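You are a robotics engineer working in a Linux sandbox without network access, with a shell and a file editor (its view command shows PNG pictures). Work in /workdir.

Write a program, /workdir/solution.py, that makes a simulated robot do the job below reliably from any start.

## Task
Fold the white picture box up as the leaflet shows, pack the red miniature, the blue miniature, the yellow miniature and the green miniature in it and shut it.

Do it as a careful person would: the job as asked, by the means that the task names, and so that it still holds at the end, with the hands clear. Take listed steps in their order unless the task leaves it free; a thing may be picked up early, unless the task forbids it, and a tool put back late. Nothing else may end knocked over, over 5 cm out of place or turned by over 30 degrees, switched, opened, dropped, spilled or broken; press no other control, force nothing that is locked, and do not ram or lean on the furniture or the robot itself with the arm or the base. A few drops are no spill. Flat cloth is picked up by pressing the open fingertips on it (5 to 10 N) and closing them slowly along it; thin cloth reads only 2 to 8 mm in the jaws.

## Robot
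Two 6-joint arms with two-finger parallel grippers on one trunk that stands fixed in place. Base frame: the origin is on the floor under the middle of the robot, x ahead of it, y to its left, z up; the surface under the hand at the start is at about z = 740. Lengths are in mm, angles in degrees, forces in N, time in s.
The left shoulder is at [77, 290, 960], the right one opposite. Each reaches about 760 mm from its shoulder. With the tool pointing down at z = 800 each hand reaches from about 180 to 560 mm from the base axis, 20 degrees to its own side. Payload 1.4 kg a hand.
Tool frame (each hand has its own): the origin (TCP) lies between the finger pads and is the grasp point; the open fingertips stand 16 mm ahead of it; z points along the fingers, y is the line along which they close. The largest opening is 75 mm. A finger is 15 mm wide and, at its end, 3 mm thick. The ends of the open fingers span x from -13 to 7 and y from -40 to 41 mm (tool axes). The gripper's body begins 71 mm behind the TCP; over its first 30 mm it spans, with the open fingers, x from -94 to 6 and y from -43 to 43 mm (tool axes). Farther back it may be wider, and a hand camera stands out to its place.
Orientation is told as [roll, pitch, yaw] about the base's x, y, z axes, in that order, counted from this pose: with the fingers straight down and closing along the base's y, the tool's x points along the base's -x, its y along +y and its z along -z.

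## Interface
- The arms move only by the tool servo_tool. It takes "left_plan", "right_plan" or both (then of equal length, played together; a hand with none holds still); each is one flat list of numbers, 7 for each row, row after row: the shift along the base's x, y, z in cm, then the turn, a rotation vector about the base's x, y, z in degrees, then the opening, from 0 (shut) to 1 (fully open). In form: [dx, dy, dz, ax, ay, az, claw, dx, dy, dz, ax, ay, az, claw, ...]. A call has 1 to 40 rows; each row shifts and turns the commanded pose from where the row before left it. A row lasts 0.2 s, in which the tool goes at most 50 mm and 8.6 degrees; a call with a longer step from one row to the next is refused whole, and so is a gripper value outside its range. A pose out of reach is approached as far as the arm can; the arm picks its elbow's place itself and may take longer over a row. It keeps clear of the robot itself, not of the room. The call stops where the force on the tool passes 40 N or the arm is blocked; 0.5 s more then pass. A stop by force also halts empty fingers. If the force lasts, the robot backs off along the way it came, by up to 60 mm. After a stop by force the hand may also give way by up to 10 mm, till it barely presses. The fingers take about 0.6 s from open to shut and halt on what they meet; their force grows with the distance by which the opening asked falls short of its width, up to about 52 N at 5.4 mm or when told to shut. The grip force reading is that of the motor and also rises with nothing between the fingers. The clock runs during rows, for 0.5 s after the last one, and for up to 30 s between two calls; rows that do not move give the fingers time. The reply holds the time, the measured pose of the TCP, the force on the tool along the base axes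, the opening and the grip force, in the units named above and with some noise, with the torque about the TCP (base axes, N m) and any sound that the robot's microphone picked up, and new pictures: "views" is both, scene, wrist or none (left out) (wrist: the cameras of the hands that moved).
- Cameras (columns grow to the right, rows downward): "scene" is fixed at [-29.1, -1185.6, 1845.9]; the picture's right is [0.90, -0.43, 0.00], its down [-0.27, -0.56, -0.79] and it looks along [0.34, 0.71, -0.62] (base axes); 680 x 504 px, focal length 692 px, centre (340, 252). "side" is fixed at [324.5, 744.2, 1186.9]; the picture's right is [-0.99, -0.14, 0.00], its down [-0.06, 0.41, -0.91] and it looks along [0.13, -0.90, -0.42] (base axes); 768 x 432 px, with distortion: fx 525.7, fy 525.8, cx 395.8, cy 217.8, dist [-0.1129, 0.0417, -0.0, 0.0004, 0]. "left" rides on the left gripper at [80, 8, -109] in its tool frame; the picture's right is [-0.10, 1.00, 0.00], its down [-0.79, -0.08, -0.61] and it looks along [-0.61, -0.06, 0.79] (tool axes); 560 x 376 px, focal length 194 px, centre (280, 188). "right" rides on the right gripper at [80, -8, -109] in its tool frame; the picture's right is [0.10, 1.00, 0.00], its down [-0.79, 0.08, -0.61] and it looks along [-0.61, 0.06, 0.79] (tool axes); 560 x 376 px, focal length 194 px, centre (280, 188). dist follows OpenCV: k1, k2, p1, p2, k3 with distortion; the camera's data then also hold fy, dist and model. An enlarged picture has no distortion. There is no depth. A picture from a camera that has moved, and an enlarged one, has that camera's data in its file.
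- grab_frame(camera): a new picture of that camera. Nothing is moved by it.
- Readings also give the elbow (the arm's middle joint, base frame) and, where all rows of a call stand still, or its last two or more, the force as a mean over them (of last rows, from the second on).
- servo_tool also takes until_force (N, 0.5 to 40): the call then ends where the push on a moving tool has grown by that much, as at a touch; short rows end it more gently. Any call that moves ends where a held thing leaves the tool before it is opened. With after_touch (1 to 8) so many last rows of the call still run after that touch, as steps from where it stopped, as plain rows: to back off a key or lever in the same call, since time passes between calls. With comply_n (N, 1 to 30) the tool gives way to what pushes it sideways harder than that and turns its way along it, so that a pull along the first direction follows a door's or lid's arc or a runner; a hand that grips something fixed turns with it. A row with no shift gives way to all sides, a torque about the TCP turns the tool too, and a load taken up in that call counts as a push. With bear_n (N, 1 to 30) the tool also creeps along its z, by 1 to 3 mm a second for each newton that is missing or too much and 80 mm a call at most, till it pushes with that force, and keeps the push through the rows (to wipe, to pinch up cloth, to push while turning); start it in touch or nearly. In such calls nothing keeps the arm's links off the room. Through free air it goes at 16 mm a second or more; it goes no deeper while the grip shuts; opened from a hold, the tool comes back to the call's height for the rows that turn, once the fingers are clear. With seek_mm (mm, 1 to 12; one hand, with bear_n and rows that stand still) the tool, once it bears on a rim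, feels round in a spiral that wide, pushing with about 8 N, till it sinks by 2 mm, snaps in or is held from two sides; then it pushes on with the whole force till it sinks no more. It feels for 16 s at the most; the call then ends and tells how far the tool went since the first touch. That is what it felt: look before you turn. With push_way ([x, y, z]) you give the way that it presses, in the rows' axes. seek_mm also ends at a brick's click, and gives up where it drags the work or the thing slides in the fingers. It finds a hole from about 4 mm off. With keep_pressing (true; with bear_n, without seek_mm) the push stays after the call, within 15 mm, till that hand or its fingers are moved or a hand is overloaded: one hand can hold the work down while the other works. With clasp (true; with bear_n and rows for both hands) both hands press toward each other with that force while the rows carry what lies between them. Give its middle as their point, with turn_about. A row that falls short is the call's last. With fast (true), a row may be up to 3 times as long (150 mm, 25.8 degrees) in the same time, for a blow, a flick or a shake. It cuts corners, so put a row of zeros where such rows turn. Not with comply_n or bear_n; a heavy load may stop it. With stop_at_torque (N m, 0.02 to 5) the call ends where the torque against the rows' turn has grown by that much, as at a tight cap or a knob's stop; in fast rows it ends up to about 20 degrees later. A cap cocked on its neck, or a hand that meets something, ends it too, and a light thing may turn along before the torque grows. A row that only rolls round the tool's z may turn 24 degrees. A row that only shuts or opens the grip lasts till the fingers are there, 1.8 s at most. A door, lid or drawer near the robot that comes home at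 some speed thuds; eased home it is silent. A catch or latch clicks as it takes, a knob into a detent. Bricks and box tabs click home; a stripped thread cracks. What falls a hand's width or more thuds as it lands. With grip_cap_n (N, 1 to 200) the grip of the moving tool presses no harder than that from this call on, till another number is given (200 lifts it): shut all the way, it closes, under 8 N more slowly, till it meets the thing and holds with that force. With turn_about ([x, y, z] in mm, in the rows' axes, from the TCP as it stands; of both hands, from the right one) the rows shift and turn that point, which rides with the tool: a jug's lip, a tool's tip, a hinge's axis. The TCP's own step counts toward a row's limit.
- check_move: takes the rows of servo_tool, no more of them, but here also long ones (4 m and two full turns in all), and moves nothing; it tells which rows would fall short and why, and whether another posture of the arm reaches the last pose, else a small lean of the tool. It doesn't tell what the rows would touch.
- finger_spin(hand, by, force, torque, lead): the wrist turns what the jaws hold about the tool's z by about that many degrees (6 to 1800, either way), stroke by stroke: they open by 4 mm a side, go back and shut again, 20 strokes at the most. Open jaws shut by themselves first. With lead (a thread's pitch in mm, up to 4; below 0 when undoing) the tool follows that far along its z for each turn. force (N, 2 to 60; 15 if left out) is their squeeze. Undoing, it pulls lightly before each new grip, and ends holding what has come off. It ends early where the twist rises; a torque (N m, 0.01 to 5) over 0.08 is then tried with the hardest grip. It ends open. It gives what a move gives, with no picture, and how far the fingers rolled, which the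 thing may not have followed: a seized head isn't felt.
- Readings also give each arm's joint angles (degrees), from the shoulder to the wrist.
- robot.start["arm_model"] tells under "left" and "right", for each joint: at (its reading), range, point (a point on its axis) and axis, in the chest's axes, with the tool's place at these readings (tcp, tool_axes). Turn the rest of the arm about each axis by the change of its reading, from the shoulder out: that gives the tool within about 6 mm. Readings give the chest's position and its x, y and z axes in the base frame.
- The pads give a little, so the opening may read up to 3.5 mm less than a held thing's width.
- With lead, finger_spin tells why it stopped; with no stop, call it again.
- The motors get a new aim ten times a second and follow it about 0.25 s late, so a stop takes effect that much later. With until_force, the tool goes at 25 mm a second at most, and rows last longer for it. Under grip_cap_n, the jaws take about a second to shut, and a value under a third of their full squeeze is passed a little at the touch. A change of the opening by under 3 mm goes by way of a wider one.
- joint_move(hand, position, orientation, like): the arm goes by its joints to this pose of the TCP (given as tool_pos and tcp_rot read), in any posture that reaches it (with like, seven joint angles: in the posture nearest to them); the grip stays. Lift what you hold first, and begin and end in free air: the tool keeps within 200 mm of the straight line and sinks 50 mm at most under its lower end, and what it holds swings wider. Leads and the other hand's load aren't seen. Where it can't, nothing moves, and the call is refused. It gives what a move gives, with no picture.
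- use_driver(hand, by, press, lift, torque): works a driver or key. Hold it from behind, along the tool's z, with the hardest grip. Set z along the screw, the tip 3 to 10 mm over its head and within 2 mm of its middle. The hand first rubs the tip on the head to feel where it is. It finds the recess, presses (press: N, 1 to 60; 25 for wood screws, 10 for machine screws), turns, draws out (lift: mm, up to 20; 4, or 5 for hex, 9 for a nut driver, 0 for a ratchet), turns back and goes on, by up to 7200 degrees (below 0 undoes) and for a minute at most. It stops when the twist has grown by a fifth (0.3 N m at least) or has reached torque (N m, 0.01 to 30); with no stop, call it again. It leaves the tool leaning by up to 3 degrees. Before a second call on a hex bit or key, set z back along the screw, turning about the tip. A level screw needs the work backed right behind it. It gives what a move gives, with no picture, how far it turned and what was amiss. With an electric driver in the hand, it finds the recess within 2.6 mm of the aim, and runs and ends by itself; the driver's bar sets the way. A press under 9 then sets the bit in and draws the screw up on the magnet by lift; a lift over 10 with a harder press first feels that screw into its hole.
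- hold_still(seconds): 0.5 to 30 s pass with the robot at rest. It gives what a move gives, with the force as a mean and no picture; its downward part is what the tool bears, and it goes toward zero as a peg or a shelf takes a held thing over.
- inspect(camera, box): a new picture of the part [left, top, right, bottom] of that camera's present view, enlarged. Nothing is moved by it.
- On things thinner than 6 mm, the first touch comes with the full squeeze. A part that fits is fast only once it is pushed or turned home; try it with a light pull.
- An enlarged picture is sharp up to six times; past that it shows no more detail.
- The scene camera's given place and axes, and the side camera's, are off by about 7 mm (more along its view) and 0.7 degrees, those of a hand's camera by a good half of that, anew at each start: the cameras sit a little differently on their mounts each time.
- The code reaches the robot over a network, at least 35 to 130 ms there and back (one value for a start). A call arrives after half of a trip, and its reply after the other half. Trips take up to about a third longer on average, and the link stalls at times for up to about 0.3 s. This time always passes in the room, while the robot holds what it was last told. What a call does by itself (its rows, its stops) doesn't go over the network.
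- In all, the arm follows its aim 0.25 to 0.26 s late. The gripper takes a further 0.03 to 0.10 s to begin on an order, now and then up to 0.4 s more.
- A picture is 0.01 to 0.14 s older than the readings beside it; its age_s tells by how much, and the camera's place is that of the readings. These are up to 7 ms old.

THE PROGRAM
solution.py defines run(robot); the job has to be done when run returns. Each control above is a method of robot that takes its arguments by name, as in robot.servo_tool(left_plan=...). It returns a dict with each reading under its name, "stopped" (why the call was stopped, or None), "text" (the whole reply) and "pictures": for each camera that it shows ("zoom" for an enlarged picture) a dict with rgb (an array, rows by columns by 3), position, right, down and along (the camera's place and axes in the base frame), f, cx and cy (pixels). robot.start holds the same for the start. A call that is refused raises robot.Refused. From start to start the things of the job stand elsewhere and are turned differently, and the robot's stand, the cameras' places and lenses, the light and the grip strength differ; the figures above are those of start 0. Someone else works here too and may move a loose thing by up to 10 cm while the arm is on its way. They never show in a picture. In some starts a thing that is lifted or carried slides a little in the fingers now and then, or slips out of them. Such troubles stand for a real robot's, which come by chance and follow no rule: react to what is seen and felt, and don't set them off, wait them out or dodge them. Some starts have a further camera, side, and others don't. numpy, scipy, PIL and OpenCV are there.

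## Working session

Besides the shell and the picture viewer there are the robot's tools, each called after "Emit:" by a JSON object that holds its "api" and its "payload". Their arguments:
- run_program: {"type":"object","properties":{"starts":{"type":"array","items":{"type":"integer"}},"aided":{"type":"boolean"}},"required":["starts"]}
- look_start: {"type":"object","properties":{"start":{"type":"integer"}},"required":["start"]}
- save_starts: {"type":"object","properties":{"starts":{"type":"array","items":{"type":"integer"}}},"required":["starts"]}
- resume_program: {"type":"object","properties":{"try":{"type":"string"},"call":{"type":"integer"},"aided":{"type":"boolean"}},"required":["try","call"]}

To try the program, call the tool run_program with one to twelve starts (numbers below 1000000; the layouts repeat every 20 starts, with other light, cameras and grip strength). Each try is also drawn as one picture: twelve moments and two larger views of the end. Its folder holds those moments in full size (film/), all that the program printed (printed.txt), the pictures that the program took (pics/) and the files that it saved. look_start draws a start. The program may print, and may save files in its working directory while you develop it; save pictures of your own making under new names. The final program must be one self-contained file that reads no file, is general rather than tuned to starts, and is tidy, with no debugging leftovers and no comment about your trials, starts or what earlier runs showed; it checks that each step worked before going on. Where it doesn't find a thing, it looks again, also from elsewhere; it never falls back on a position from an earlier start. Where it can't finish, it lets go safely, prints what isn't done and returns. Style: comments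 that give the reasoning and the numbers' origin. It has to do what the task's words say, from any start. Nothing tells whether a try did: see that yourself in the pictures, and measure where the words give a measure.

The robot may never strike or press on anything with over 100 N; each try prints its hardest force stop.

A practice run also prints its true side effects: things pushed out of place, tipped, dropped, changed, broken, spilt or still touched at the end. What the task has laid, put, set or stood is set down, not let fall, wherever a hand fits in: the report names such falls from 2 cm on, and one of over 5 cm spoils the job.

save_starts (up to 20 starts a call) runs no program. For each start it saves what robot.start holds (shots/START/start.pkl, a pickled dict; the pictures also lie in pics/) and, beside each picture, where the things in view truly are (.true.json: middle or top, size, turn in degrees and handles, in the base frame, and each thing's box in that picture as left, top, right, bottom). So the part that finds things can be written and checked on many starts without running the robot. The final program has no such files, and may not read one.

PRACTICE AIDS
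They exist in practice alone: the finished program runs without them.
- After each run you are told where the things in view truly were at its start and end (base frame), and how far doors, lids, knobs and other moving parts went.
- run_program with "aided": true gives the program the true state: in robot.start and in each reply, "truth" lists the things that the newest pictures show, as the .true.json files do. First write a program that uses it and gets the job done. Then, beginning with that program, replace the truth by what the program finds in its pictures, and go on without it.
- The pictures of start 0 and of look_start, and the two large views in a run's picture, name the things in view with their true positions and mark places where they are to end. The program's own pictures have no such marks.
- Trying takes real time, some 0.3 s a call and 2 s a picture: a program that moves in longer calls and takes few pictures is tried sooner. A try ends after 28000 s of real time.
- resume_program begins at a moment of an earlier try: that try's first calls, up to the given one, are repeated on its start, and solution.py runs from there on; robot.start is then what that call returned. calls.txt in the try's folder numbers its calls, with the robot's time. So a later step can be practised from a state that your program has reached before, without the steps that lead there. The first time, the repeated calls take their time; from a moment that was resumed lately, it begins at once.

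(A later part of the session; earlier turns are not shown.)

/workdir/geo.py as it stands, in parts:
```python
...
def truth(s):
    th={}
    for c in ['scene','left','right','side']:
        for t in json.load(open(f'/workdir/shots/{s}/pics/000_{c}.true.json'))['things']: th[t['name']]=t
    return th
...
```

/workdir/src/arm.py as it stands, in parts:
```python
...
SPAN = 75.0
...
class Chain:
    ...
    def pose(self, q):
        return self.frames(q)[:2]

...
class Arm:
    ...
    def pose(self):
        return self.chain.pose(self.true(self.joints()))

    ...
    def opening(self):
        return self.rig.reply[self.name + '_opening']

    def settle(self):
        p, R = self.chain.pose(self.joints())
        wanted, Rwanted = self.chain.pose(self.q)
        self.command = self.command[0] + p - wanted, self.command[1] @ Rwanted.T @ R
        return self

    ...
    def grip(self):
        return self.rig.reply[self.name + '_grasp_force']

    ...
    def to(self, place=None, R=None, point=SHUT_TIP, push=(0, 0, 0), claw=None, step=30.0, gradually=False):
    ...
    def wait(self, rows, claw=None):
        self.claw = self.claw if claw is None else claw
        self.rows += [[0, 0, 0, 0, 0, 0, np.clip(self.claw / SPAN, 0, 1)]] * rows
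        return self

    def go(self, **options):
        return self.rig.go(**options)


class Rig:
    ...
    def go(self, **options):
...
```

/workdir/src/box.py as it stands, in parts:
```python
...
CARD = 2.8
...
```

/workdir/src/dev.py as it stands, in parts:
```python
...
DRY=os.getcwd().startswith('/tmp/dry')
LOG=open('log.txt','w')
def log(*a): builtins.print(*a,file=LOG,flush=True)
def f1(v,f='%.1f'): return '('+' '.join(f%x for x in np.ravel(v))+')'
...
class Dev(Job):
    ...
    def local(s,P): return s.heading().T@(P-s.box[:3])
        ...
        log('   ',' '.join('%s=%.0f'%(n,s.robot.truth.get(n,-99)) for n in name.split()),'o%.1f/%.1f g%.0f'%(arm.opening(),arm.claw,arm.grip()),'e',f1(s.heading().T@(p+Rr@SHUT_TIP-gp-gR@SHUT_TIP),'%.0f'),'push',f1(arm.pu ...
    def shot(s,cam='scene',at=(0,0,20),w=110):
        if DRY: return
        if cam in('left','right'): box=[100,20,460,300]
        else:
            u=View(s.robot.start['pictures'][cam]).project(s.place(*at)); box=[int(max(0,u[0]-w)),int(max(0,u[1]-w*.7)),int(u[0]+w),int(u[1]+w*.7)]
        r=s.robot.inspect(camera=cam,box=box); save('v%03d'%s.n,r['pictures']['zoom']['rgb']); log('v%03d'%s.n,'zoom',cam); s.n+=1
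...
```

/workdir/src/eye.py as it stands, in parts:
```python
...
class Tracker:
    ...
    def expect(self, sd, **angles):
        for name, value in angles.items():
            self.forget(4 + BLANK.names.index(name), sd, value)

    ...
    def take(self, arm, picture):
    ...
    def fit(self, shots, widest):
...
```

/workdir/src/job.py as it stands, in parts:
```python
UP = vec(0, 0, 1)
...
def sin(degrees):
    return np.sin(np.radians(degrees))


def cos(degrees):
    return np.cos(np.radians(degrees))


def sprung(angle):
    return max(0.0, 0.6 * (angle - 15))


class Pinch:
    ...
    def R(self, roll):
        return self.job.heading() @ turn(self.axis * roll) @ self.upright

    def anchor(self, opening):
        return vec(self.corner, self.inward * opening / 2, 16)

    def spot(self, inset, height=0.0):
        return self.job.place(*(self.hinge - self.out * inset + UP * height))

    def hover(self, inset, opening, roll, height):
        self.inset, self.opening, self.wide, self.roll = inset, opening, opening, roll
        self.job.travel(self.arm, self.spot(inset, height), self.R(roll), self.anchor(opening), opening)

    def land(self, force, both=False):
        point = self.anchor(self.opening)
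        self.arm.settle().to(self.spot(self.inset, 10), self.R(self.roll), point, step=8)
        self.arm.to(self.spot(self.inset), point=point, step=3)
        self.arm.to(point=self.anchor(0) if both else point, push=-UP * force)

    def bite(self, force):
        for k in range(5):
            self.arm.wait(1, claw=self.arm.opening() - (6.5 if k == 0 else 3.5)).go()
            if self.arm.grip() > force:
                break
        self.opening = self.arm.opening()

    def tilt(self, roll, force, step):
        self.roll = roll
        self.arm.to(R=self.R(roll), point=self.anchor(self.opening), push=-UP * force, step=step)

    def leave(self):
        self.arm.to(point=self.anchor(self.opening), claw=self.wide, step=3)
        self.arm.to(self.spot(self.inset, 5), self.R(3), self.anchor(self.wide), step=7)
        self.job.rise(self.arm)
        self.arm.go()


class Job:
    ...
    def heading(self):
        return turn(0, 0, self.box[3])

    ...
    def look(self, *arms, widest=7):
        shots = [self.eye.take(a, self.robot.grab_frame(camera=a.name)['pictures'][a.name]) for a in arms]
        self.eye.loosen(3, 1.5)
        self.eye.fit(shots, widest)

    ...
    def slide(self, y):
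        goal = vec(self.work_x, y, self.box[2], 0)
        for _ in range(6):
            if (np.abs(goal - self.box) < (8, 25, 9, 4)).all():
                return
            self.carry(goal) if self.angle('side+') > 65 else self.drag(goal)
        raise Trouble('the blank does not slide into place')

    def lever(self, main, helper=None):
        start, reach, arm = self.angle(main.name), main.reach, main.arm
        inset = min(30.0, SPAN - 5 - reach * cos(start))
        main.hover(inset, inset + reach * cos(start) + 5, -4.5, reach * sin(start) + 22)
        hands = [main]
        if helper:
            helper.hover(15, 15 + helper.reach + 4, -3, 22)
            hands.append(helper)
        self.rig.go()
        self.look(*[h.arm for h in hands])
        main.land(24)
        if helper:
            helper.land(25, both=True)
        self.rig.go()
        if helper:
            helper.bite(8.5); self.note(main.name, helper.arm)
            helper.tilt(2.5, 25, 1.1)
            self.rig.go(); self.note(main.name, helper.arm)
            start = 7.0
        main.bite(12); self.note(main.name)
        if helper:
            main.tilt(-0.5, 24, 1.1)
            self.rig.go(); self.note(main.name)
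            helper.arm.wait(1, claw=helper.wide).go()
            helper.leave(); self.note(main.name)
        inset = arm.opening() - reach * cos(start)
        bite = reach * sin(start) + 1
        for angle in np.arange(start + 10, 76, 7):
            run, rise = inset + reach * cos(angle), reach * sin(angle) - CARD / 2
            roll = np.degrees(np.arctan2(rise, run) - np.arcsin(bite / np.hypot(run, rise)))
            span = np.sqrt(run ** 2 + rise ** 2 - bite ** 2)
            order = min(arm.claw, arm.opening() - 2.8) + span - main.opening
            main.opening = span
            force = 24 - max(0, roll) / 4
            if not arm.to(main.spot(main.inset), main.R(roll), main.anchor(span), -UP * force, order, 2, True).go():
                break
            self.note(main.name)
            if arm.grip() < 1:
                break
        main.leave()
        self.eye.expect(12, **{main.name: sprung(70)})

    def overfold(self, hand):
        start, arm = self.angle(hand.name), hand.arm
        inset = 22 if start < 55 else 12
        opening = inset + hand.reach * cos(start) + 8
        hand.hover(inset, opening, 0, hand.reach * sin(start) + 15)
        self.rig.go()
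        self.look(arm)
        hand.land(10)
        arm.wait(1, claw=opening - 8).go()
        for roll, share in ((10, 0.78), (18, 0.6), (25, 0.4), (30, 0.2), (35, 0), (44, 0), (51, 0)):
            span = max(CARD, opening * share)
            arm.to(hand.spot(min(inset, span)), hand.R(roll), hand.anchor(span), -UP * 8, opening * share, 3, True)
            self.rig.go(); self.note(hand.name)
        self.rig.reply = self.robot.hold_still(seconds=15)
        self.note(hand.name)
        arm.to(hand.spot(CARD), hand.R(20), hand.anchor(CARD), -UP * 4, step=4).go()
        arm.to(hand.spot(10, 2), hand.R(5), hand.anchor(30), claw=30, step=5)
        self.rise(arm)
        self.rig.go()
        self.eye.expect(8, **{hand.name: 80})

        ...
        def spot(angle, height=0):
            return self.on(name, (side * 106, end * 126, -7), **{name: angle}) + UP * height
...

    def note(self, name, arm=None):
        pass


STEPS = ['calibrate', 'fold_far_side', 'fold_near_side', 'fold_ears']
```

```bash
cd /workdir && ./lg 4 110 | cut -c1-130
```

```text
== fold_far_side #9
  jump (8.8 -3.1 1.7)
v001 #17 lr 552/679 (351 -1 741 1) off (-3 6 1) 
v003 #20 lr 431/532 (351 -0 741 1) off (-3 7 1) 
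    side+=0 o48.5/47.1 g9 e (-1 -3 -5) push (0 0 -25) F (0 1 25)
    side+=7 o48.2/47.1 g8 e (-1 -3 -5) push (0 0 -25) F (3 1 22)
    side+=7 o54.7/54.6 g4 e (6 2 -4) push (0 0 -24) F (-3 -0 24)
    side+=7 o54.7/54.6 g3 e (4 1 -5) push (0 0 -24) F (4 -1 20)
    side+=5 o54.7/54.6 g3 e (4 1 -4) push (0 0 -24) F (4 1 20)
    side+=1 o50.4/51.1 g0 e (10 2 -4) push (0 0 -23) F (4 -1 18)
v004 #42 l 275/329 (350 -1 741 2) off (-2 7 2) 
v006 #45 lr 419/526 (349 -1 741 2) off (-3 7 2) 
    side+=1 o49.0/46.7 g9 e (0 -4 -5) push (0 0 -25) F (-1 1 25)
    side+=8 o48.7/46.7 g8 e (0 -3 -5) push (0 0 -25) F (2 1 23)
    side+=8 o57.1/55.8 g4 e (6 3 -4) push (0 0 -24) F (-4 2 24)
    side+=8 o56.9/55.8 g4 e (4 2 -5) push (0 0 -24) F (4 2 20)
    side+=6 o56.9/55.8 g4 e (4 2 -4) push (0 0 -24) F (4 -0 21)
    side+=1 o53.0/53.1 g0 e (10 2 -4) push (0 0 -23) F (2 0 17)
v007 #68 l 274/331 (350 -2 741 2) off (-2 6 1) 
v009 #71 lr 425/533 (350 -2 741 2) off (-2 6 1) 
    side+=1 o48.5/46.4 g14 e (-1 -4 -5) push (0 0 -25) F (1 1 26)
    side+=8 o48.5/46.4 g13 e (-1 -3 -5) push (0 0 -25) F (2 1 22)
    side+=8 o52.6/51.7 g7 e (6 2 -4) push (0 0 -24) F (-2 -0 25)
    side+=8 o52.3/51.7 g6 e (5 2 -4) push (0 0 -24) F (4 -1 21)
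    side+=7 o52.3/51.7 g6 e (5 2 -4) push (0 0 -24) F (4 0 20)
    side+=0 o49.0/48.4 g0 e (12 1 -4) push (0 0 -23) F (4 -0 18)
v010 #94 l 272/327 (348 -3 741 3) off (-2 7 2) 
v012 #97 lr 412/522 (348 -3 741 3) off (-2 7 2) 
    side+=0 o52.3/51.1 g9 e (-3 -5 -5) push (0 0 -25) F (0 -0 26)
    side+=7 o52.3/51.1 g8 e (-3 -4 -5) push (0 0 -25) F (3 1 22)
    side+=7 o57.1/55.3 g7 e (4 3 -4) push (0 0 -24) F (-5 0 23)
    side+=7 o56.6/55.3 g5 e (3 2 -4) push (0 0 -24) F (4 -2 20)
    side+=7 o56.6/55.3 g5 e (3 2 -4) push (0 0 -24) F (2 -0 21)
    side+=0 o52.3/52.5 g0 e (8 2 -4) push (0 0 -23) F (4 -0 17)
v013 #118 l 276/330 (347 -3 741 3) off (-2 7 2) 
v015 #121 lr 420/528 (347 -3 741 3) off (-2 7 2) 
    side+=0 o48.7/47.1 g12 e (-2 -5 -6) push (0 0 -25) F (-0 1 26)
    side+=7 o48.5/47.1 g11 e (-1 -5 -6) push (0 0 -25) F (2 2 22)
    side+=7 o56.4/55.5 g6 e (6 3 -3) push (0 0 -24) F (-2 0 24)
    side+=7 o56.2/55.5 g5 e (5 3 -4) push (0 0 -24) F (4 1 20)
    side+=7 o56.2/55.5 g5 e (5 3 -4) push (0 0 -24) F (5 0 21)
    side+=0 o52.8/52.4 g0 e (11 3 -4) push (0 0 -23) F (5 -0 18)
v016 #144 l 275/328 (347 -5 741 3) off (-2 7 1) 
v018 #147 lr 423/532 (346 -5 741 3) off (-3 7 1) 
    side+=0 o50.9/48.6 g10 e (-2 -4 -5) push (0 0 -25) F (-1 0 25)
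    side+=7 o50.4/48.6 g8 e (-2 -3 -5) push (0 0 -25) F (3 1 21)
    side+=7 o55.9/54.8 g4 e (6 1 -4) push (0 0 -24) F (-3 1 25)
    side+=7 o55.9/54.8 g4 e (4 0 -4) push (0 0 -24) F (3 -0 22)
    side+=6 o55.7/54.8 g3 e (4 0 -4) push (0 0 -24) F (4 0 21)
    side+=0 o51.1/51.9 g0 e (10 0 -5) push (0 0 -23) F (3 0 19)
v019 #169 l 274/326 (346 -6 741 4) off (-2 7 2) 
CRASH Trouble('the side+ does not stay up') [('run', 927), ('fold_far_side', 813), ('crease', 809)]
== end #169
```

```bash
cd /workdir
python3 - <<'E'
s=open('src/job.py').read()
a=s.index('    def land(self'); b=s.index('    def leave(self')
s=s[:a]+'''    def force(self, down, inward=0):
        return -UP * down - self.job.heading() @ self.out * inward

    def land(self, down, inward=0, both=False):
        point = self.anchor(self.opening)
        self.arm.settle().to(self.spot(self.inset, 10), self.R(self.roll), point, step=8)
        self.arm.to(self.spot(self.inset), point=point, step=3)
        for push in (self.force(down), self.force(down, inward)):
            self.arm.to(point=self.anchor(0) if both else point, push=push)

    def bite(self, force):
        for k in range(5):
            self.arm.wait(1, claw=self.arm.opening() - (6.5 if k == 0 else 3.3)).go()
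            self.job.trace(self.arm)
            if self.arm.grip() > force:
                break
        self.opening = self.arm.opening()

    def tilt(self, roll, step):
        self.roll = roll
        self.arm.to(R=self.R(roll), point=self.anchor(self.opening), push=self.arm.push, step=step)

'''+s[b:]
a=s.index('    def lever(self'); b=s.index('    def overfold(self')
s=s[:a]+'''    def lever(self, main, helper=None):
        start, reach, arm = self.angle(main.name), main.reach, main.arm
        inset = min(30.0, SPAN - 5 - reach * cos(start))
        main.hover(inset, inset + reach * cos(start) + 5, -3, reach * sin(start) + 22)
        hands = [main]
        if helper:
            helper.hover(15, 15 + helper.reach + 4, -3, 22)
            hands.append(helper)
        self.rig.go()
        self.look(*[h.arm for h in hands])
        main.land(24, 8)
        if helper:
            helper.land(25, both=True)
        self.rig.go()
        if helper:
            helper.bite(8.5)
            helper.tilt(2.5, 1.1)
            self.rig.go(); self.note(main.name, helper.arm)
            start = 7.0
        main.bite(9); self.note(main.name)
        if helper:
            main.tilt(0, 1.1)
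            self.rig.go(); self.note(main.name)
            helper.arm.to(point=helper.anchor(helper.opening), push=helper.force(15), claw=helper.wide).go()
        inset = arm.opening() - reach * cos(start)
        bite = reach * sin(start)
        for angle in np.arange(start + 12, 76, 7):
            run, rise = inset + reach * cos(angle), reach * sin(angle) - CARD / 2
            roll = np.degrees(np.arctan2(rise, run) - np.arcsin(bite / np.hypot(run, rise)))
            span = np.sqrt(run ** 2 + rise ** 2 - bite ** 2)
            order = min(arm.claw, arm.opening() - 2.0) + span - main.opening
            main.opening = span
            push = main.force(24 - max(0, roll) / 4, np.interp(angle, (35, 75), (8, 2)))
            if not arm.to(main.spot(main.inset), main.R(roll), main.anchor(span), push, order, 2, True).go():
                break
            self.note(main.name)
            if arm.grip() < 1:
                break
        for hand in hands:
            hand.leave()
        self.eye.expect(12, **{main.name: sprung(70)})

'''+s[b:]
s=s.replace('''    def note(self, name, arm=None):
        pass
''','''    def note(self, name, arm=None):
        pass

    def trace(self, arm):
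        pass
''')
open('src/job.py','w').write(s)
d=open('src/dev.py').read()
d=d.replace("    def shot(s,","    def trace(s,arm): builtins.print(' %s%.0f/g%.0f'%(arm.name[0],arm.opening(),arm.grip()),file=LOG,end='')\n    def shot(s,")
open('src/dev.py','w').write(d)
E
./mk 4 039 fold_far_side fold_far_side fold_near_side
```

```text
resume try 039_start4 call 9
dry ok
== fold_far_side #9
 r52/g0 r48/g0 r45/g0 r42/g0 r38/g0    side+=0 o38.3/38.3 g0 e (-48 -48 -58) push (0 0 -25) F (-7 3 1)
 l67/g0 l64/g0 l61/g0 l58/g0 l54/g0    side+=0 o54.3/54.3 g0 e (-97 45 -61) push (-8 0 -24) F (-1 -1 1)
== fold_near_side #65
 r52/g0 r48/g0 r45/g0 r42/g0 r38/g0    side-=-99 o38.3/38.3 g0 e (-41 -58 -27) push (0 0 -25) F (-7 3 1)
 l67/g0 l64/g0 l61/g0 l58/g0 l54/g0    side-=-99 o54.3/54.3 g0 e (-14 41 -25) push (8 0 -24) F (-1 -1 1)
== end #113
```

Emit:
{"api": "resume_program", "payload": {"try": "039_start4", "call": 9, "aided": true}}

```text
start 4: the program ran to its end; ended at 227 s after 157 calls; force stops 0; side effects: none; picture: runs/046_start4/film.png
truly, at the start (base frame, mm): white picture box middle [328.0, 4.0, 741.0], turned 170.0 degrees; red miniature middle [573.0, -113.0, 754.0], turned 85.0 degrees; white picture box inside top [327.0, 3.0, 743.0], turned 170.0 degrees; blue miniature middle [585.0, -31.0, 754.0], turned 80.0 degrees; yellow miniature middle [596.0, 50.0, 754.0], turned 83.0 degrees; green miniature middle [607.0, 131.0, 754.0], turned 79.0 degrees; white picture box back wall middle [308.0, -110.0, 741.0], turned to -0.0 degrees (shut 90.0, open 0.0); white picture box inner wall middle [355.0, 164.0, 741.0], turned to 0.0 degrees (shut 90.0, open 0.0); white picture box wall top middle [351.0, 142.0, 741.0], turned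 to 0.0 degrees (shut 90.0, open 0.0); white picture box front wall middle [347.0, 119.0, 741.0], turned to -0.0 degrees (shut 90.0, open 0.0); white picture box left back ear middle [417.0, -128.0, 741.0], turned to 0.0 degrees (shut 90.0, open 0.0); white picture box lid middle [289.0, -220.0, 741.0], turned to 0.0 degrees (shut 90.0, open 0.0); white picture box right back ear middle [199.0, -91.0, 741.0], turned to 0.0 degrees (shut 90.0, open 0.0); white picture box right front ear middle [238.0, 139.0, 741.0], turned to 0.0 degrees (shut 90.0, open 0.0); white picture box left front ear middle [457.0, 101.0, 741.0], turned to 0.0 degrees (shut 90.0, open 0.0); white picture box left lid wing middle [389.0, -239.0, 741.0], turned to 0.0 degrees (shut 90.0, open 0.0)
truly, at the end (base frame, mm): white picture box middle [349.0, -10.0, 741.0], turned -177.0 degrees; red miniature middle [573.0, -113.0, 754.0], turned 85.0 degrees; white picture box inside top [349.0, -12.0, 743.0], turned -177.0 degrees; blue miniature middle [585.0, -31.0, 754.0], turned 80.0 degrees; yellow miniature middle [596.0, 50.0, 754.0], turned 83.0 degrees; green miniature middle [607.0, 131.0, 754.0], turned 79.0 degrees; white picture box left front ear middle [453.0, 114.0, 744.0], turned to 0.0 degrees (shut 90.0, open 0.0); white picture box left side middle [460.0, -4.0, 744.0], turned to 6.7 degrees (shut 90.0, open 0.0); white picture box front wall middle [342.0, 106.0, 742.0], turned to 0.4 degrees (shut 90.0, open 0.0); white picture box wall top middle [341.0, 129.0, 742.0], turned to -0.0 degrees (shut 90.0, open 0.0); white picture box inner wall middle [340.0, 152.0, 742.0], turned to -0.0 degrees (shut 90.0, open 0.0); drying board middle [590.0, 9.0, 743.0], turned 82.0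 degrees; white picture box left back ear middle [466.0, -119.0, 744.0], turned to 0.6 degrees (shut 90.0, open 0.0); white picture box right front ear middle [231.0, 101.0, 742.0], turned to 0.3 degrees (shut 90.0, open 0.0); white picture box lid flap middle [367.0, -343.0, 742.0], turned to 0.0 degrees (shut 90.0, open 0.0); white picture box back wall middle [355.0, -126.0, 742.0], turned to 0.0 degrees (shut 90.0, open 0.0)
truly, parts that move: white picture box back wall turns from 90 (shut) to 0 (open) degrees: -0 at the start, -0.1 to 0.3 on the way, 0 at the end; white picture box inner wall turns from 90 (shut) to 0 (open) degrees: 0 at the start, 0 to 0 on the way, -0 at the end; white picture box wall top turns from 90 (shut) to 0 (open) degrees: 0 at the start, 0 to 0 on the way, -0 at the end; white picture box front wall turns from 90 (shut) to 0 (open) degrees: -0 at the start, -0 to 0.4 on the way, 0.4 at the end; white picture box left back ear turns from 90 (shut) to 0 (open) degrees: 0 at the start, 0 to 0.6 on the way, 0.6 at the end; white picture box lid turns from 90 (shut) to 0 (open) degrees: 0 at the start, -0.3 to 0.2 on the way, -0 at the end; white picture box right back ear turns from 90 (shut) to 0 (open) degrees: 0 at the start, 0 to 0 on the way, 0 at the end; white picture box right front ear turns from 90 (shut) to 0 (open) degrees: 0 at the start, 0 to 0.3 on the way, 0.3 at the end
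```

```bash
cd /workdir && ./lg 4 110 | cut -c1-150
```

```text
== fold_far_side #9
  jump (10.8 -3.1 1.7)
v001 #17 lr 548/682 (353 -1 741 2) off (-3 6 2) 
v003 #25 lr 560/679 (343 1 740 1) off (-3 5 2) 
v005 #28 lr 423/528 (344 2 740 1) off (-2 6 2) 
 r52/g3 r51/g8 r49/g10    side+=8 o49.2/47.3 g9 e (-1 -4 -5) push (0 0 -25) F (2 2 22)
 l69/g4 l66/g4 l65/g7 l63/g7 l61/g8    side+=8 o61.4/59.6 g8 e (-6 0 -7) push (-8 -0 -24) F (2 1 24)
    side+=8 o61.2/59.6 g7 e (-6 2 -8) push (-8 -0 -24) F (12 -2 20)
  >> 44 stopped in row 4 (left hand): the arm was blocked (hand on something outside); the commanded pose is now the measured one
v006 #48 l 276/328 (346 1 740 1) off (-2 6 1) 
v008 #51 lr 385/480 (346 1 741 1) off (-2 6 1) 
 r51/g3 r49/g8 r48/g11    side+=7 o48.0/46.1 g10 e (-1 -1 -5) push (0 0 -25) F (3 2 22)
 l69/g4 l66/g4 l64/g5 l62/g6 l61/g9    side+=7 o60.7/59.1 g9 e (-7 -2 -6) push (-8 -0 -24) F (4 -0 22)
    side+=7 o60.5/59.1 g6 e (-7 -0 -7) push (-8 -0 -24) F (11 -2 20)
    side+=1 o56.4/57.4 g0 e (-3 -1 -7) push (-8 -0 -22) F (11 -1 17)
v009 #72 l 276/329 (346 1 741 2) off (-2 7 2) 
v011 #75 lr 420/528 (345 1 741 2) off (-3 7 2) 
 r52/g6 r50/g5 r48/g8 r47/g10    side+=7 o47.0/44.9 g9 e (-1 -2 -5) push (0 0 -25) F (4 2 21)
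 l68/g4 l66/g4 l64/g5 l62/g5 l60/g6    side+=7 o59.8/58.4 g6 e (-7 -1 -7) push (-8 -0 -24) F (3 0 23)
    side+=7 o59.5/58.4 g4 e (-7 1 -8) push (-8 -0 -24) F (11 -0 21)
    side+=1 o55.4/56.3 g0 e (-2 0 -7) push (-8 -0 -22) F (12 -1 17)
v012 #97 l 274/327 (345 -0 741 3) off (-2 7 2) 
v014 #100 lr 417/522 (344 0 741 3) off (-3 7 2) 
 r52/g3 r51/g9    side+=7 o50.6/49.0 g7 e (-2 -4 -5) push (0 0 -25) F (3 0 23)
 l68/g4 l66/g3 l64/g4 l62/g6 l60/g9    side+=7 o60.2/58.4 g9 e (-6 0 -7) push (-8 -0 -24) F (3 1 24)
    side+=8 o60.0/58.4 g7 e (-6 2 -7) push (-8 -0 -24) F (14 0 21)
  >> 115 stopped in row 4 (left hand): the arm was blocked (hand on something outside); the commanded pose is now the measured one
v015 #119 l 279/328 (346 -1 741 3) off (-2 7 1) 
v017 #122 lr 386/479 (346 -2 741 3) off (-2 6 1) 
 r52/g2 r50/g5 r48/g9    side+=7 o48.2/46.6 g7 e (-0 -2 -5) push (0 0 -25) F (2 2 24)
 l67/g2 l65/g4 l63/g7 l61/g8 l60/g9    side+=6 o60.0/58.1 g9 e (-4 -1 -7) push (-8 -0 -24) F (4 -0 23)
    side+=7 o59.8/58.1 g7 e (-4 -0 -7) push (-8 -0 -24) F (11 -1 20)
  >> 138 stopped in row 4 (left hand): the arm was blocked (hand on something outside); the commanded pose is now the measured one
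v018 #142 l 277/333 (347 -2 741 4) off (-3 6 2) 
v020 #145 lr 386/482 (347 -2 741 4) off (-3 6 2) 
 r51/g1 r49/g5 r48/g9    side+=8 o47.5/45.7 g8 e (-1 -2 -5) push (0 0 -25) F (2 2 22)
 l67/g4 l65/g6 l64/g8 l63/g11    side+=7 o62.9/60.5 g11 e (-8 -2 -6) push (-8 -1 -24) F (4 -1 24)
    side+=8 o62.4/60.5 g9 e (-8 -0 -7) push (-8 -1 -24) F (12 0 21)
    side+=19 o61.7/58.9 g12 e (-4 -1 -7) push (-8 -1 -22) F (13 -1 17)
  >> 162 stopped in row 3 (left hand): the arm was blocked (hand on something outside); the commanded pose is now the measured one
v021 #166 l 272/327 (346 -3 741 5) off (-3 7 2) side+=7
CRASH Trouble('the side+ does not stay up') [('run', 936), ('fold_far_side', 818), ('crease', 814)]
== end #166
```

```bash
cd /workdir && cat > src/x.py <<'E'
def probe(s,hand,tag=''):
    if DRY: return
    arm=hand.arm; e=s.eye; x,P,seen=e.x.copy(),e.P.copy(),dict(e.seen_at)
    def tips():
        p,R=arm.pose(); o=arm.opening(); A=s.local(p+R@hand.anchor(o)); B=s.local(p+R@hand.anchor(-o))
        return 'A'+f1(A[[0,2]])+' B'+f1(B[[0,2]])
    t0=tips(); pic=s.robot.grab_frame(camera=arm.name)['pictures'][arm.name]
    shot=e.take(arm,pic); k=np.arange(18,24)+e.first[arm]; e.P[k,k]+=1.5**2; e.expect(.3,**s.robot.truth)
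    e.P[:4,:]=e.P[:,:4]=0; e.P[range(4),range(4)]=1e-4
    q=e.fit([shot],10); log('   ',tag,'model',t0,'seen',tips(),q,'o%.1f/%.1f g%.0f'%(arm.opening(),arm.claw,arm.grip()),'%.1f'%s.robot.truth[hand.name])
    e.x[:]=x; e.P[:]=P; e.seen_at=seen
def ex(s):
    s.slide(0)
    for roll,small in ((-3,1),(0,1),(-3,0)):
        main,helper=Pinch(s,s.left,'side+',72,20),Pinch(s,s.right,'side+',-72,22)
        main.hover(30,74,roll,22); helper.hover(15,58,-3,22); s.rig.go(); s.look(s.left,s.right)
        probe(s,main,'hover')
        main.land(24); helper.land(25,both=True); s.rig.go(); probe(s,main,'land'); probe(s,helper,'hland')
        helper.bite(8.5); helper.tilt(2.5,1.1); s.rig.go(); probe(s,helper,'hup')
        a=s.left; a.wait(1,claw=69).go(); probe(s,main,'b')
        for k in range(7 if small else 4):
            a.wait(1,claw=min(a.claw-1.05,a.opening()-1.6) if small else a.opening()-3.3).go(); probe(s,main,'b')
        s.shot('left')
        main.opening=a.opening(); main.leave(); helper.leave()
Dev.ex=ex
E
./mk 4 039 fold_far_side ex
```

```text
resume try 039_start4 call 9
dry ok
== ex #9
 r52/g0 r48/g0 r45/g0 r42/g0 r38/g0 r52/g0 r48/g0 r45/g0 r42/g0 r38/g0 r52/g0 r48/g0 r45/g0 r42/g0 r38/g0== end #74
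```

Emit:
{"api": "resume_program", "payload": {"try": "039_start4", "call": 9, "aided": true}}

```text
start 4: the program ran to its end; ended at 113 s after 105 calls; force stops 0; side effects: none; picture: runs/047_start4/film.png
truly, at the start (base frame, mm): white picture box middle [328.0, 4.0, 741.0], turned 170.0 degrees; red miniature middle [573.0, -113.0, 754.0], turned 85.0 degrees; white picture box inside top [327.0, 3.0, 743.0], turned 170.0 degrees; blue miniature middle [585.0, -31.0, 754.0], turned 80.0 degrees; yellow miniature middle [596.0, 50.0, 754.0], turned 83.0 degrees; green miniature middle [607.0, 131.0, 754.0], turned 79.0 degrees; white picture box back wall middle [308.0, -110.0, 741.0], turned to -0.0 degrees (shut 90.0, open 0.0); white picture box inner wall middle [355.0, 164.0, 741.0], turned to 0.0 degrees (shut 90.0, open 0.0); white picture box wall top middle [351.0, 142.0, 741.0], turned to 0.0 degrees (shut 90.0, open 0.0); white picture box front wall middle [347.0, 119.0, 741.0], turned to -0.0 degrees (shut 90.0, open 0.0); white picture box left back ear middle [417.0, -128.0, 741.0], turned to 0.0 degrees (shut 90.0, open 0.0); white picture box lid middle [289.0, -220.0, 741.0], turned to 0.0 degrees (shut 90.0, open 0.0); white picture box right back ear middle [199.0, -91.0, 741.0], turned to 0.0 degrees (shut 90.0, open 0.0); white picture box right front ear middle [238.0, 139.0, 741.0], turned to 0.0 degrees (shut 90.0, open 0.0); white picture box left front ear middle [457.0, 101.0, 741.0], turned to 0.0 degrees (shut 90.0, open 0.0); white picture box left lid wing middle [389.0, -239.0, 741.0], turned to 0.0 degrees (shut 90.0, open 0.0)
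truly, at the end (base frame, mm): white picture box middle [350.0, -4.0, 741.0], turned 180.0 degrees; red miniature middle [573.0, -113.0, 754.0], turned 85.0 degrees; white picture box inside top [350.0, -6.0, 743.0], turned 180.0 degrees; blue miniature middle [585.0, -31.0, 754.0], turned 80.0 degrees; yellow miniature middle [596.0, 50.0, 754.0], turned 83.0 degrees; green miniature middle [607.0, 131.0, 754.0], turned 79.0 degrees; white picture box left back ear middle [460.0, -120.0, 742.0], turned to 0.3 degrees (shut 90.0, open 0.0); white picture box left front ear middle [461.0, 113.0, 742.0], turned to 0.0 degrees (shut 90.0, open 0.0); white picture box left side middle [461.0, -4.0, 742.0], turned to 0.8 degrees (shut 90.0, open 0.0); white picture box front wall middle [350.0, 112.0, 742.0], turned to 0.1 degrees (shut 90.0, open 0.0); white picture box back wall middle [350.0, -121.0, 742.0], turned to 0.2 degrees (shut 90.0, open 0.0); white picture box wall top middle [350.0, 135.0, 742.0], turned to -0.0 degrees (shut 90.0, open 0.0); white picture box inner wall middle [350.0, 157.0, 742.0], turned to -0.0 degrees (shut 90.0, open 0.0); drying board middle [590.0, 9.0, 743.0], turned 82.0 degrees; white picture box left lid wing middle [451.0, -234.0, 742.0], turned to 0.2 degrees (shut 90.0, open 0.0); white picture box lid middle [349.0, -232.0, 742.0], turned to -0.2 degrees (shut 90.0, open 0.0)
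truly, parts that move: white picture box back wall turns from 90 (shut) to 0 (open) degrees: -0 at the start, -0.1 to 0.3 on the way, 0.2 at the end; white picture box inner wall turns from 90 (shut) to 0 (open) degrees: 0 at the start, 0 to 0 on the way, -0 at the end; white picture box wall top turns from 90 (shut) to 0 (open) degrees: 0 at the start, 0 to 0 on the way, -0 at the end; white picture box front wall turns from 90 (shut) to 0 (open) degrees: -0 at the start, -0 to 0.1 on the way, 0.1 at the end; white picture box left back ear turns from 90 (shut) to 0 (open) degrees: 0 at the start, 0 to 0.3 on the way, 0.3 at the end; white picture box lid turns from 90 (shut) to 0 (open) degrees: 0 at the start, -0.3 to 0.1 on the way, -0.2 at the end; white picture box right back ear turns from 90 (shut) to 0 (open) degrees: 0 at the start, 0 to 0 on the way, 0 at the end; white picture box right front ear turns from 90 (shut) to 0 (open) degrees: 0 at the start, 0 to 0.1 on the way, 0 at the end
```

```bash
cd /workdir && ./lg 4 110 | cut -c1-170
```

```text
== ex #9
  jump (10.8 -3.1 1.7)
v001 #17 lr 554/677 (353 -1 741 2) off (-3 6 2) 
v003 #25 lr 557/679 (343 2 740 1) off (-3 5 2) 
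v005 #28 lr 422/526 (344 3 741 1) off (-2 6 2) 
    hover model A(60.3 27.9) B(135.2 24.6) seen A(60.3 27.9) B(135.2 24.7) (np.int64(228), 269) o74.9/74.0 g0 0.1
    land model A(60.5 -1.9) B(134.8 -5.1) seen A(60.4 3.1) B(134.7 0.1) (np.int64(179), 188) o74.4/74.0 g0 0.1
    hland model A(73.8 -2.3) B(131.3 -5.5) seen A(76.9 2.4) B(134.5 -0.1) (np.int64(144), 174) o57.6/58.0 g0 0.1
 r51/g3 r49/g7 r48/g10    hup model A(80.4 -2.4) B(128.3 -0.2) seen A(81.8 2.3) B(129.8 5.0) (np.int64(110), 131) o48.0/46.1 g8 7.2
    b model A(63.3 -2.2) B(132.9 -5.0) seen A(61.9 2.4) B(131.4 -0.1) (np.int64(167), 178) o69.6/69.0 g1 7.2
    b model A(64.5 -2.4) B(132.6 -5.0) seen A(63.0 2.4) B(131.1 -0.1) (np.int64(165), 176) o68.2/68.0 g3 7.2
    b model A(65.5 -2.3) B(132.5 -4.9) seen A(63.9 2.3) B(130.8 -0.1) (np.int64(169), 176) o67.0/66.6 g4 7.2
    b model A(65.7 -2.3) B(132.3 -4.9) seen A(64.0 2.3) B(130.6 -0.1) (np.int64(169), 176) o66.7/65.4 g4 7.2
    b model A(67.5 -2.3) B(134.1 -4.9) seen A(65.5 2.5) B(132.2 0.0) (np.int64(167), 182) o66.7/64.4 g4 7.2
    b model A(68.5 -2.3) B(133.2 -4.9) seen A(66.7 2.3) B(131.4 -0.1) (np.int64(170), 180) o64.8/63.3 g4 7.2
    b model A(69.2 -2.3) B(132.1 -4.8) seen A(67.3 2.3) B(130.2 -0.0) (np.int64(168), 177) o62.9/62.3 g5 7.2
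    b model A(69.5 -2.3) B(132.0 -4.8) seen A(67.4 2.2) B(130.0 -0.1) (np.int64(167), 176) o62.6/61.2 g6 7.2
v006 zoom left
v008 #59 lr 411/512 (345 3 741 1) off (-3 6 2) 
    hover model A(60.7 24.5) B(134.4 24.9) seen A(60.7 24.5) B(134.4 24.9) (np.int64(219), 258) o73.7/74.0 g0 0.9
    land model A(61.8 -2.7) B(135.5 -3.1) seen A(62.3 2.4) B(136.0 2.3) (np.int64(174), 198) o73.7/74.0 g0 0.9
    hland model A(74.6 -1.9) B(132.4 -5.0) seen A(77.7 2.5) B(135.5 0.1) (np.int64(140), 176) o57.8/58.0 g0 0.9
 r52/g2 r49/g3 r48/g6 r46/g8 r45/g11    hup model A(82.2 -1.9) B(127.2 0.1) seen A(84.9 2.1) B(129.9 4.7) (np.int64(112), 143) o45.1/43.0 g10 7.7
    b model A(61.9 -2.4) B(130.5 -3.4) seen A(62.4 2.1) B(131.0 1.2) (np.int64(164), 184) o68.6/69.0 g0 7.8
    b model A(62.1 -2.4) B(129.7 -3.6) seen A(62.4 2.2) B(130.0 1.2) (np.int64(163), 182) o67.7/67.0 g2 7.8
    b model A(62.1 -2.4) B(129.3 -3.6) seen A(62.4 2.2) B(129.6 1.1) (np.int64(161), 181) o67.2/66.0 g9 7.8
    b model A(62.1 -2.4) B(129.3 -3.6) seen A(62.4 2.1) B(129.6 1.1) (np.int64(162), 181) o67.2/64.9 g9 7.8
    b model A(62.3 -2.4) B(129.0 -3.6) seen A(62.9 2.2) B(129.6 1.2) (np.int64(161), 182) o66.7/63.9 g14 7.8
    b model A(63.5 -2.5) B(128.8 -3.6) seen A(64.3 2.2) B(129.6 1.3) (np.int64(161), 177) o65.3/62.8 g14 8.1
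    b model A(63.5 -2.5) B(128.8 -3.6) seen A(64.3 2.2) B(129.6 1.4) (np.int64(160), 177) o65.3/61.8 g14 8.1
    b model A(66.5 -2.2) B(128.9 -2.8) seen A(67.2 2.2) B(129.6 1.7) (np.int64(161), 181) o62.4/60.7 g11 8.7
v009 zoom left
v011 #92 lr 428/531 (345 3 741 1) off (-3 6 2) 
    hover model A(59.7 26.5) B(134.0 22.1) seen A(59.8 26.5) B(134.0 22.2) (np.int64(228), 269) o74.4/74.0 g0 0.6
    land model A(63.0 -2.1) B(136.6 -5.0) seen A(63.4 2.8) B(137.0 0.1) (np.int64(179), 191) o73.7/74.0 g0 0.6
    hland model A(76.7 -1.7) B(134.0 -4.7) seen A(79.3 2.4) B(136.7 0.0) (np.int64(139), 175) o57.4/58.0 g0 0.6
 r52/g4 r50/g6 r49/g9    hup model A(81.8 -1.7) B(130.4 0.5) seen A(81.2 2.0) B(129.9 4.4) (np.int64(110), 139) o48.7/46.9 g9 7.7
    b model A(65.0 -2.3) B(134.7 -4.9) seen A(65.0 2.5) B(134.7 0.1) (np.int64(177), 190) o69.8/69.0 g2 7.7
    b model A(66.0 -2.4) B(133.7 -5.0) seen A(66.0 2.5) B(133.6 0.2) (np.int64(171), 185) o67.7/66.5 g4 7.7
    b model A(66.7 -2.4) B(132.4 -4.9) seen A(66.6 2.4) B(132.3 0.1) (np.int64(167), 180) o65.8/64.4 g6 7.7
    b model A(67.5 -2.6) B(131.0 -5.1) seen A(67.3 2.3) B(130.9 0.0) (np.int64(168), 176) o63.6/62.5 g6 7.7
    b model A(68.4 -2.5) B(130.3 -4.9) seen A(68.2 2.3) B(130.0 0.1) (np.int64(166), 176) o61.9/60.3 g8 7.6
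v012 zoom left
== end #114
```

```bash
cd /workdir
python3 - <<'E'
s=open('src/job.py').read()
a=s.index('    def force(self, down'); b=s.index('    def leave(self')
s=s[:a]+'''    def land(self, force, both=False):
        point = self.anchor(self.opening)
        self.arm.settle().to(self.spot(self.inset, 10), self.R(self.roll), point, step=8)
        self.arm.to(self.spot(self.inset), point=point, step=3)
        self.arm.to(point=self.anchor(0) if both else point, push=-UP * force)

    def bite(self, force, lift=0.0):
        arm = self.arm
        arm.wait(1, claw=arm.opening() - 5.5).go()
        for k in range(9):
            self.job.trace(arm)
            if arm.grip() > force:
                break
            if k > 2 and lift:
                self.opening = arm.opening()
                self.tilt(self.roll + lift, 1)
            arm.wait(1, claw=min(arm.claw - 1.05, arm.opening() - 2.2)).go()
        self.opening = arm.opening()

    def tilt(self, roll, step):
        self.roll = roll
        self.arm.to(R=self.R(roll), point=self.anchor(self.opening), push=self.arm.push, step=step)

'''+s[b:]
a=s.index('    def lever(self'); b=s.index('    def overfold(self')
s=s[:a]+'''    def lever(self, main, helper=None):
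        start, reach, arm = self.angle(main.name), main.reach, main.arm
        inset = min(30.0, SPAN - 5 - reach * cos(start))
        main.hover(inset, inset + reach * cos(start) + 5, 0.3, reach * sin(start) + 22)
        if helper:
            helper.hover(15, 15 + helper.reach + 4, -3, 22)
        self.rig.go()
        self.look(*[hand.arm for hand in (main, helper) if hand])
        main.land(24)
        if helper:
            helper.land(25, both=True)
        self.rig.go()
        if helper:
            helper.bite(8.5)
            helper.tilt(2.5, 1.1)
            self.rig.go()
            start = 7.5
        main.bite(11.5, 0.4); self.probe(main)
        if helper:
            helper.arm.wait(1, claw=helper.wide).go()
            helper.leave(); self.probe(main)
        inset = arm.opening() - reach * cos(start)
        bite = reach * sin(start) - CARD / 2 - main.opening * sin(main.roll)
        for angle in np.arange(start + 7, 76, 7):
            run, rise = inset + reach * cos(angle), reach * sin(angle) - CARD / 2
            roll = np.degrees(np.arctan2(rise, run) - np.arcsin(bite / np.hypot(run, rise)))
            span = np.sqrt(run ** 2 + rise ** 2 - bite ** 2)
            order = arm.claw + span - main.opening - (1.05 if arm.grip() < 9 else 0)
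            main.opening = span
            if not arm.to(main.spot(main.inset), main.R(roll), main.anchor(span), -UP * (24 - roll / 4), order, 2, True).go():
                break
            self.probe(main)
            if arm.grip() < 1:
                break
        main.leave()
        self.eye.expect(12, **{main.name: sprung(70)})

'''+s[b:]
s=s.replace('''    def trace(self, arm):''','''    def probe(self, hand):
        pass

    def trace(self, arm):''')
s=s.replace("self.rig.go(); self.note(hand.name)","self.rig.go(); self.probe(hand)")
open('src/job.py','w').write(s)
d=open('src/dev.py').read()
d=d.replace("    def shot(s,",'''    def probe(s,hand,tag=''):
        if DRY: return
        arm=hand.arm; e=s.eye; x,P,seen=e.x.copy(),e.P.copy(),dict(e.seen_at)
        pic=s.robot.grab_frame(camera=arm.name)['pictures'][arm.name]
        shot=e.take(arm,pic); k=np.arange(18,24)+e.first[arm]; e.P[k,k]+=1.5**2; e.expect(.3,**s.robot.truth)
        e.P[:4,:]=e.P[:,:4]=0; e.P[range(4),range(4)]=1e-4
        q=e.fit([shot],10); p,R=arm.pose(); o=arm.opening(); loc=lambda P:((s.local(P)-hand.hinge)@hand.out,s.local(P)[2])
        log('   ',tag,'%s=%.0f'%(hand.name,s.robot.truth.get(hand.name,-99)),'A'+f1(loc(p+R@hand.anchor(o))),'B'+f1(loc(p+R@hand.anchor(-o))),'%d/%d'%q,'o%.1f/%.1f g%.0f'%(o,arm.claw,arm.grip()))
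        e.x[:]=x; e.P[:]=P; e.seen_at=seen
    def shot(s,''')
open('src/dev.py','w').write(d)
E
rm src/x.py; ./mk 4 039 fold_far_side fold_far_side fold_near_side | cut -c1-100
```

```text
resume try 039_start4 call 9
dry ok
== fold_far_side #9
 r52/g0 r50/g0 r48/g0 r46/g0 r44/g0 r41/g0 r39/g0 r37/g0 r35/g0 l68/g0 l66/g0 l64/g0 l62/g0 l60/g0 l
== fold_near_side #63
 r52/g0 r50/g0 r48/g0 r46/g0 r44/g0 r41/g0 r39/g0 r37/g0 r35/g0 l68/g0 l66/g0 l64/g0 l62/g0 l60/g0 l
== end #109
```

Emit:
{"api": "resume_program", "payload": {"try": "039_start4", "call": 9, "aided": true}}

```text
start 4: the program ran to its end; ended at 187 s after 139 calls; force stops 0; side effects: none; picture: runs/048_start4/film.png
truly, at the start (base frame, mm): white picture box middle [328.0, 4.0, 741.0], turned 170.0 degrees; red miniature middle [573.0, -113.0, 754.0], turned 85.0 degrees; white picture box inside top [327.0, 3.0, 743.0], turned 170.0 degrees; blue miniature middle [585.0, -31.0, 754.0], turned 80.0 degrees; yellow miniature middle [596.0, 50.0, 754.0], turned 83.0 degrees; green miniature middle [607.0, 131.0, 754.0], turned 79.0 degrees; white picture box back wall middle [308.0, -110.0, 741.0], turned to -0.0 degrees (shut 90.0, open 0.0); white picture box inner wall middle [355.0, 164.0, 741.0], turned to 0.0 degrees (shut 90.0, open 0.0); white picture box wall top middle [351.0, 142.0, 741.0], turned to 0.0 degrees (shut 90.0, open 0.0); white picture box front wall middle [347.0, 119.0, 741.0], turned to -0.0 degrees (shut 90.0, open 0.0); white picture box left back ear middle [417.0, -128.0, 741.0], turned to 0.0 degrees (shut 90.0, open 0.0); white picture box lid middle [289.0, -220.0, 741.0], turned to 0.0 degrees (shut 90.0, open 0.0); white picture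 box right back ear middle [199.0, -91.0, 741.0], turned to 0.0 degrees (shut 90.0, open 0.0); white picture box right front ear middle [238.0, 139.0, 741.0], turned to 0.0 degrees (shut 90.0, open 0.0); white picture box left front ear middle [457.0, 101.0, 741.0], turned to 0.0 degrees (shut 90.0, open 0.0); white picture box left lid wing middle [389.0, -239.0, 741.0], turned to 0.0 degrees (shut 90.0, open 0.0)
truly, at the end (base frame, mm): white picture box middle [347.0, -3.0, 741.0], turned 180.0 degrees; red miniature middle [573.0, -113.0, 754.0], turned 85.0 degrees; white picture box inside top [347.0, -5.0, 743.0], turned 180.0 degrees; blue miniature middle [585.0, -31.0, 754.0], turned 80.0 degrees; yellow miniature middle [596.0, 50.0, 754.0], turned 83.0 degrees; green miniature middle [607.0, 131.0, 754.0], turned 79.0 degrees; white picture box left front ear middle [458.0, 114.0, 743.0], turned to 0.0 degrees (shut 90.0, open 0.0); white picture box left side middle [458.0, -3.0, 743.0], turned to 4.7 degrees (shut 90.0, open 0.0); white picture box front wall middle [347.0, 113.0, 742.0], turned to 0.2 degrees (shut 90.0, open 0.0); white picture box wall top middle [347.0, 136.0, 742.0], turned to -0.0 degrees (shut 90.0, open 0.0); white picture box inner wall middle [347.0, 158.0, 742.0], turned to -0.0 degrees (shut 90.0, open 0.0); drying board middle [590.0, 9.0, 743.0], turned 82.0 degrees; white picture box lid flap middle [346.0, -337.0, 742.0], turned to 0.0 degrees (shut 90.0, open 0.0); white picture box left back ear middle [457.0, -119.0, 743.0], turned to 0.3 degrees (shut 90.0, open 0.0); white picture box lid middle [347.0, -230.0, 742.0], turned to -0.1 degrees (shut 90.0, open 0.0); white picture box right lid wing middle [245.0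, -233.0, 742.0], turned to 0.3 degrees (shut 90.0, open 0.0)
truly, parts that move: white picture box back wall turns from 90 (shut) to 0 (open) degrees: -0 at the start, -0.1 to 0.3 on the way, 0.1 at the end; white picture box inner wall turns from 90 (shut) to 0 (open) degrees: 0 at the start, 0 to 0 on the way, -0 at the end; white picture box wall top turns from 90 (shut) to 0 (open) degrees: 0 at the start, 0 to 0 on the way, -0 at the end; white picture box front wall turns from 90 (shut) to 0 (open) degrees: -0 at the start, -0 to 0.2 on the way, 0.2 at the end; white picture box left back ear turns from 90 (shut) to 0 (open) degrees: 0 at the start, 0 to 0.3 on the way, 0.3 at the end; white picture box lid turns from 90 (shut) to 0 (open) degrees: 0 at the start, -0.2 to 0.2 on the way, -0.1 at the end; white picture box right back ear turns from 90 (shut) to 0 (open) degrees: 0 at the start, 0 to 0 on the way, 0 at the end; white picture box right front ear turns from 90 (shut) to 0 (open) degrees: 0 at the start, 0 to 0.1 on the way, 0.1 at the end
```

```bash
cd /workdir && ./lg 4 110 | cut -c1-170
```

```text
== fold_far_side #9
  jump (10.8 -3.1 1.7)
v001 #17 lr 554/677 (353 -1 741 2) off (-3 6 2) 
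v003 #25 lr 560/682 (343 3 740 1) off (-3 6 1) 
v005 #28 lr 416/514 (344 3 741 1) off (-2 6 1) 
 r53/g2 r51/g4 r50/g4 r49/g6 r48/g6 r48/g6 r46/g8 r46/g8 r45/g12 l69/g0 l68/g5 l68/g10 l67/g14     side+=7 A(-29.0 2.2) B(38.2 2.0) 164/181 o67.2/64.7 g14
     side+=7 A(-29.0 2.3) B(38.2 2.0) 165/194 o67.2/64.7 g14
     side+=0 A(-28.3 2.6) B(36.1 7.5) 161/194 o64.6/64.2 g0
v006 #52 l 272/330 (345 3 741 1) off (-1 6 1) 
v008 #55 lr 412/519 (344 3 741 1) off (-2 6 1) 
 r52/g2 r50/g1 r49/g4 r48/g4 r48/g7 r46/g10 l68/g0 l67/g2 l67/g9 l66/g13     side+=7 A(-28.1 2.1) B(38.1 1.6) 163/180 o66.2/64.0 g13
     side+=7 A(-28.0 2.1) B(38.2 1.5) 167/196 o66.2/64.0 g13
     side+=14 A(-28.0 2.4) B(37.6 6.9) 152/187 o65.8/63.5 g11
     side+=4 A(-26.3 2.6) B(35.4 11.8) 165/203 o62.4/62.8 g0
v009 #78 l 273/333 (344 3 741 2) off (-2 6 2) side+=4
v010 #80 l 196/204 (343 3 741 1) off (-3 6 1) 
 l69/g0 l68/g9 l68/g8 l68/g16     side+=4 A(-29.9 2.2) B(38.3 1.9) 108/124 o68.2/65.1 g16
     side+=12 A(-29.8 2.6) B(37.8 7.1) 114/122 o67.7/64.7 g14
     side+=5 A(-27.0 2.6) B(36.0 11.4) 120/120 o63.6/64.1 g0
v011 #92 l 250/256 (343 3 741 1) off (-3 6 1) 
v012 #94 l 184/190 (342 3 741 2) off (-4 6 2) 
 l67/g0 l67/g8 l66/g15     side+=5 A(-28.1 1.5) B(38.4 0.9) 107/123 o66.5/64.2 g15
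     side+=13 A(-28.1 2.7) B(37.7 7.8) 111/116 o66.0/63.8 g12
     side+=4 A(-27.9 2.6) B(34.8 11.9) 118/119 o63.4/63.2 g0
v013 #105 l 250/257 (343 3 741 2) off (-3 6 2) 
v014 #107 l 209/212 (343 3 741 2) off (-3 6 2) 
 l70/g3 l69/g12     side+=4 A(-31.1 2.4) B(38.3 1.0) 115/126 o69.4/67.6 g12
     side+=12 A(-31.0 2.5) B(38.0 6.4) 116/123 o69.1/67.2 g11
     side+=16 A(-31.0 2.6) B(37.1 10.9) 117/123 o68.6/66.6 g8
     side+=4 A(-27.7 1.5) B(34.9 15.1) 114/118 o64.1/64.7 g0
v015 #119 l 251/256 (343 3 741 2) off (-3 6 2) 
v017 #122 lr 416/529 (344 3 741 1) off (-2 6 1) 
 r52/g1 r50/g2 r48/g4 r48/g7 r46/g8 r46/g8 r45/g10 l69/g0 l68/g4 l67/g12 l67/g14     side+=10 A(-28.9 2.2) B(38.1 1.8) 162/178 o67.0/64.5 g14
     side+=10 A(-28.7 2.3) B(38.0 1.8) 167/189 o66.7/64.5 g13
     side+=15 A(-28.6 2.4) B(37.4 7.0) 155/186 o66.2/63.7 g10
     side+=23 A(-27.6 2.5) B(36.3 11.8) 144/180 o64.6/63.0 g8
     side+=5 A(-27.6 2.7) B(31.5 15.9) 154/191 o60.5/61.0 g0
v018 #148 l 272/327 (344 3 741 2) off (-3 6 2) 
CRASH Trouble('the side+ does not stay up') [('run', 944), ('fold_far_side', 814), ('crease', 810)]
== end #148
```

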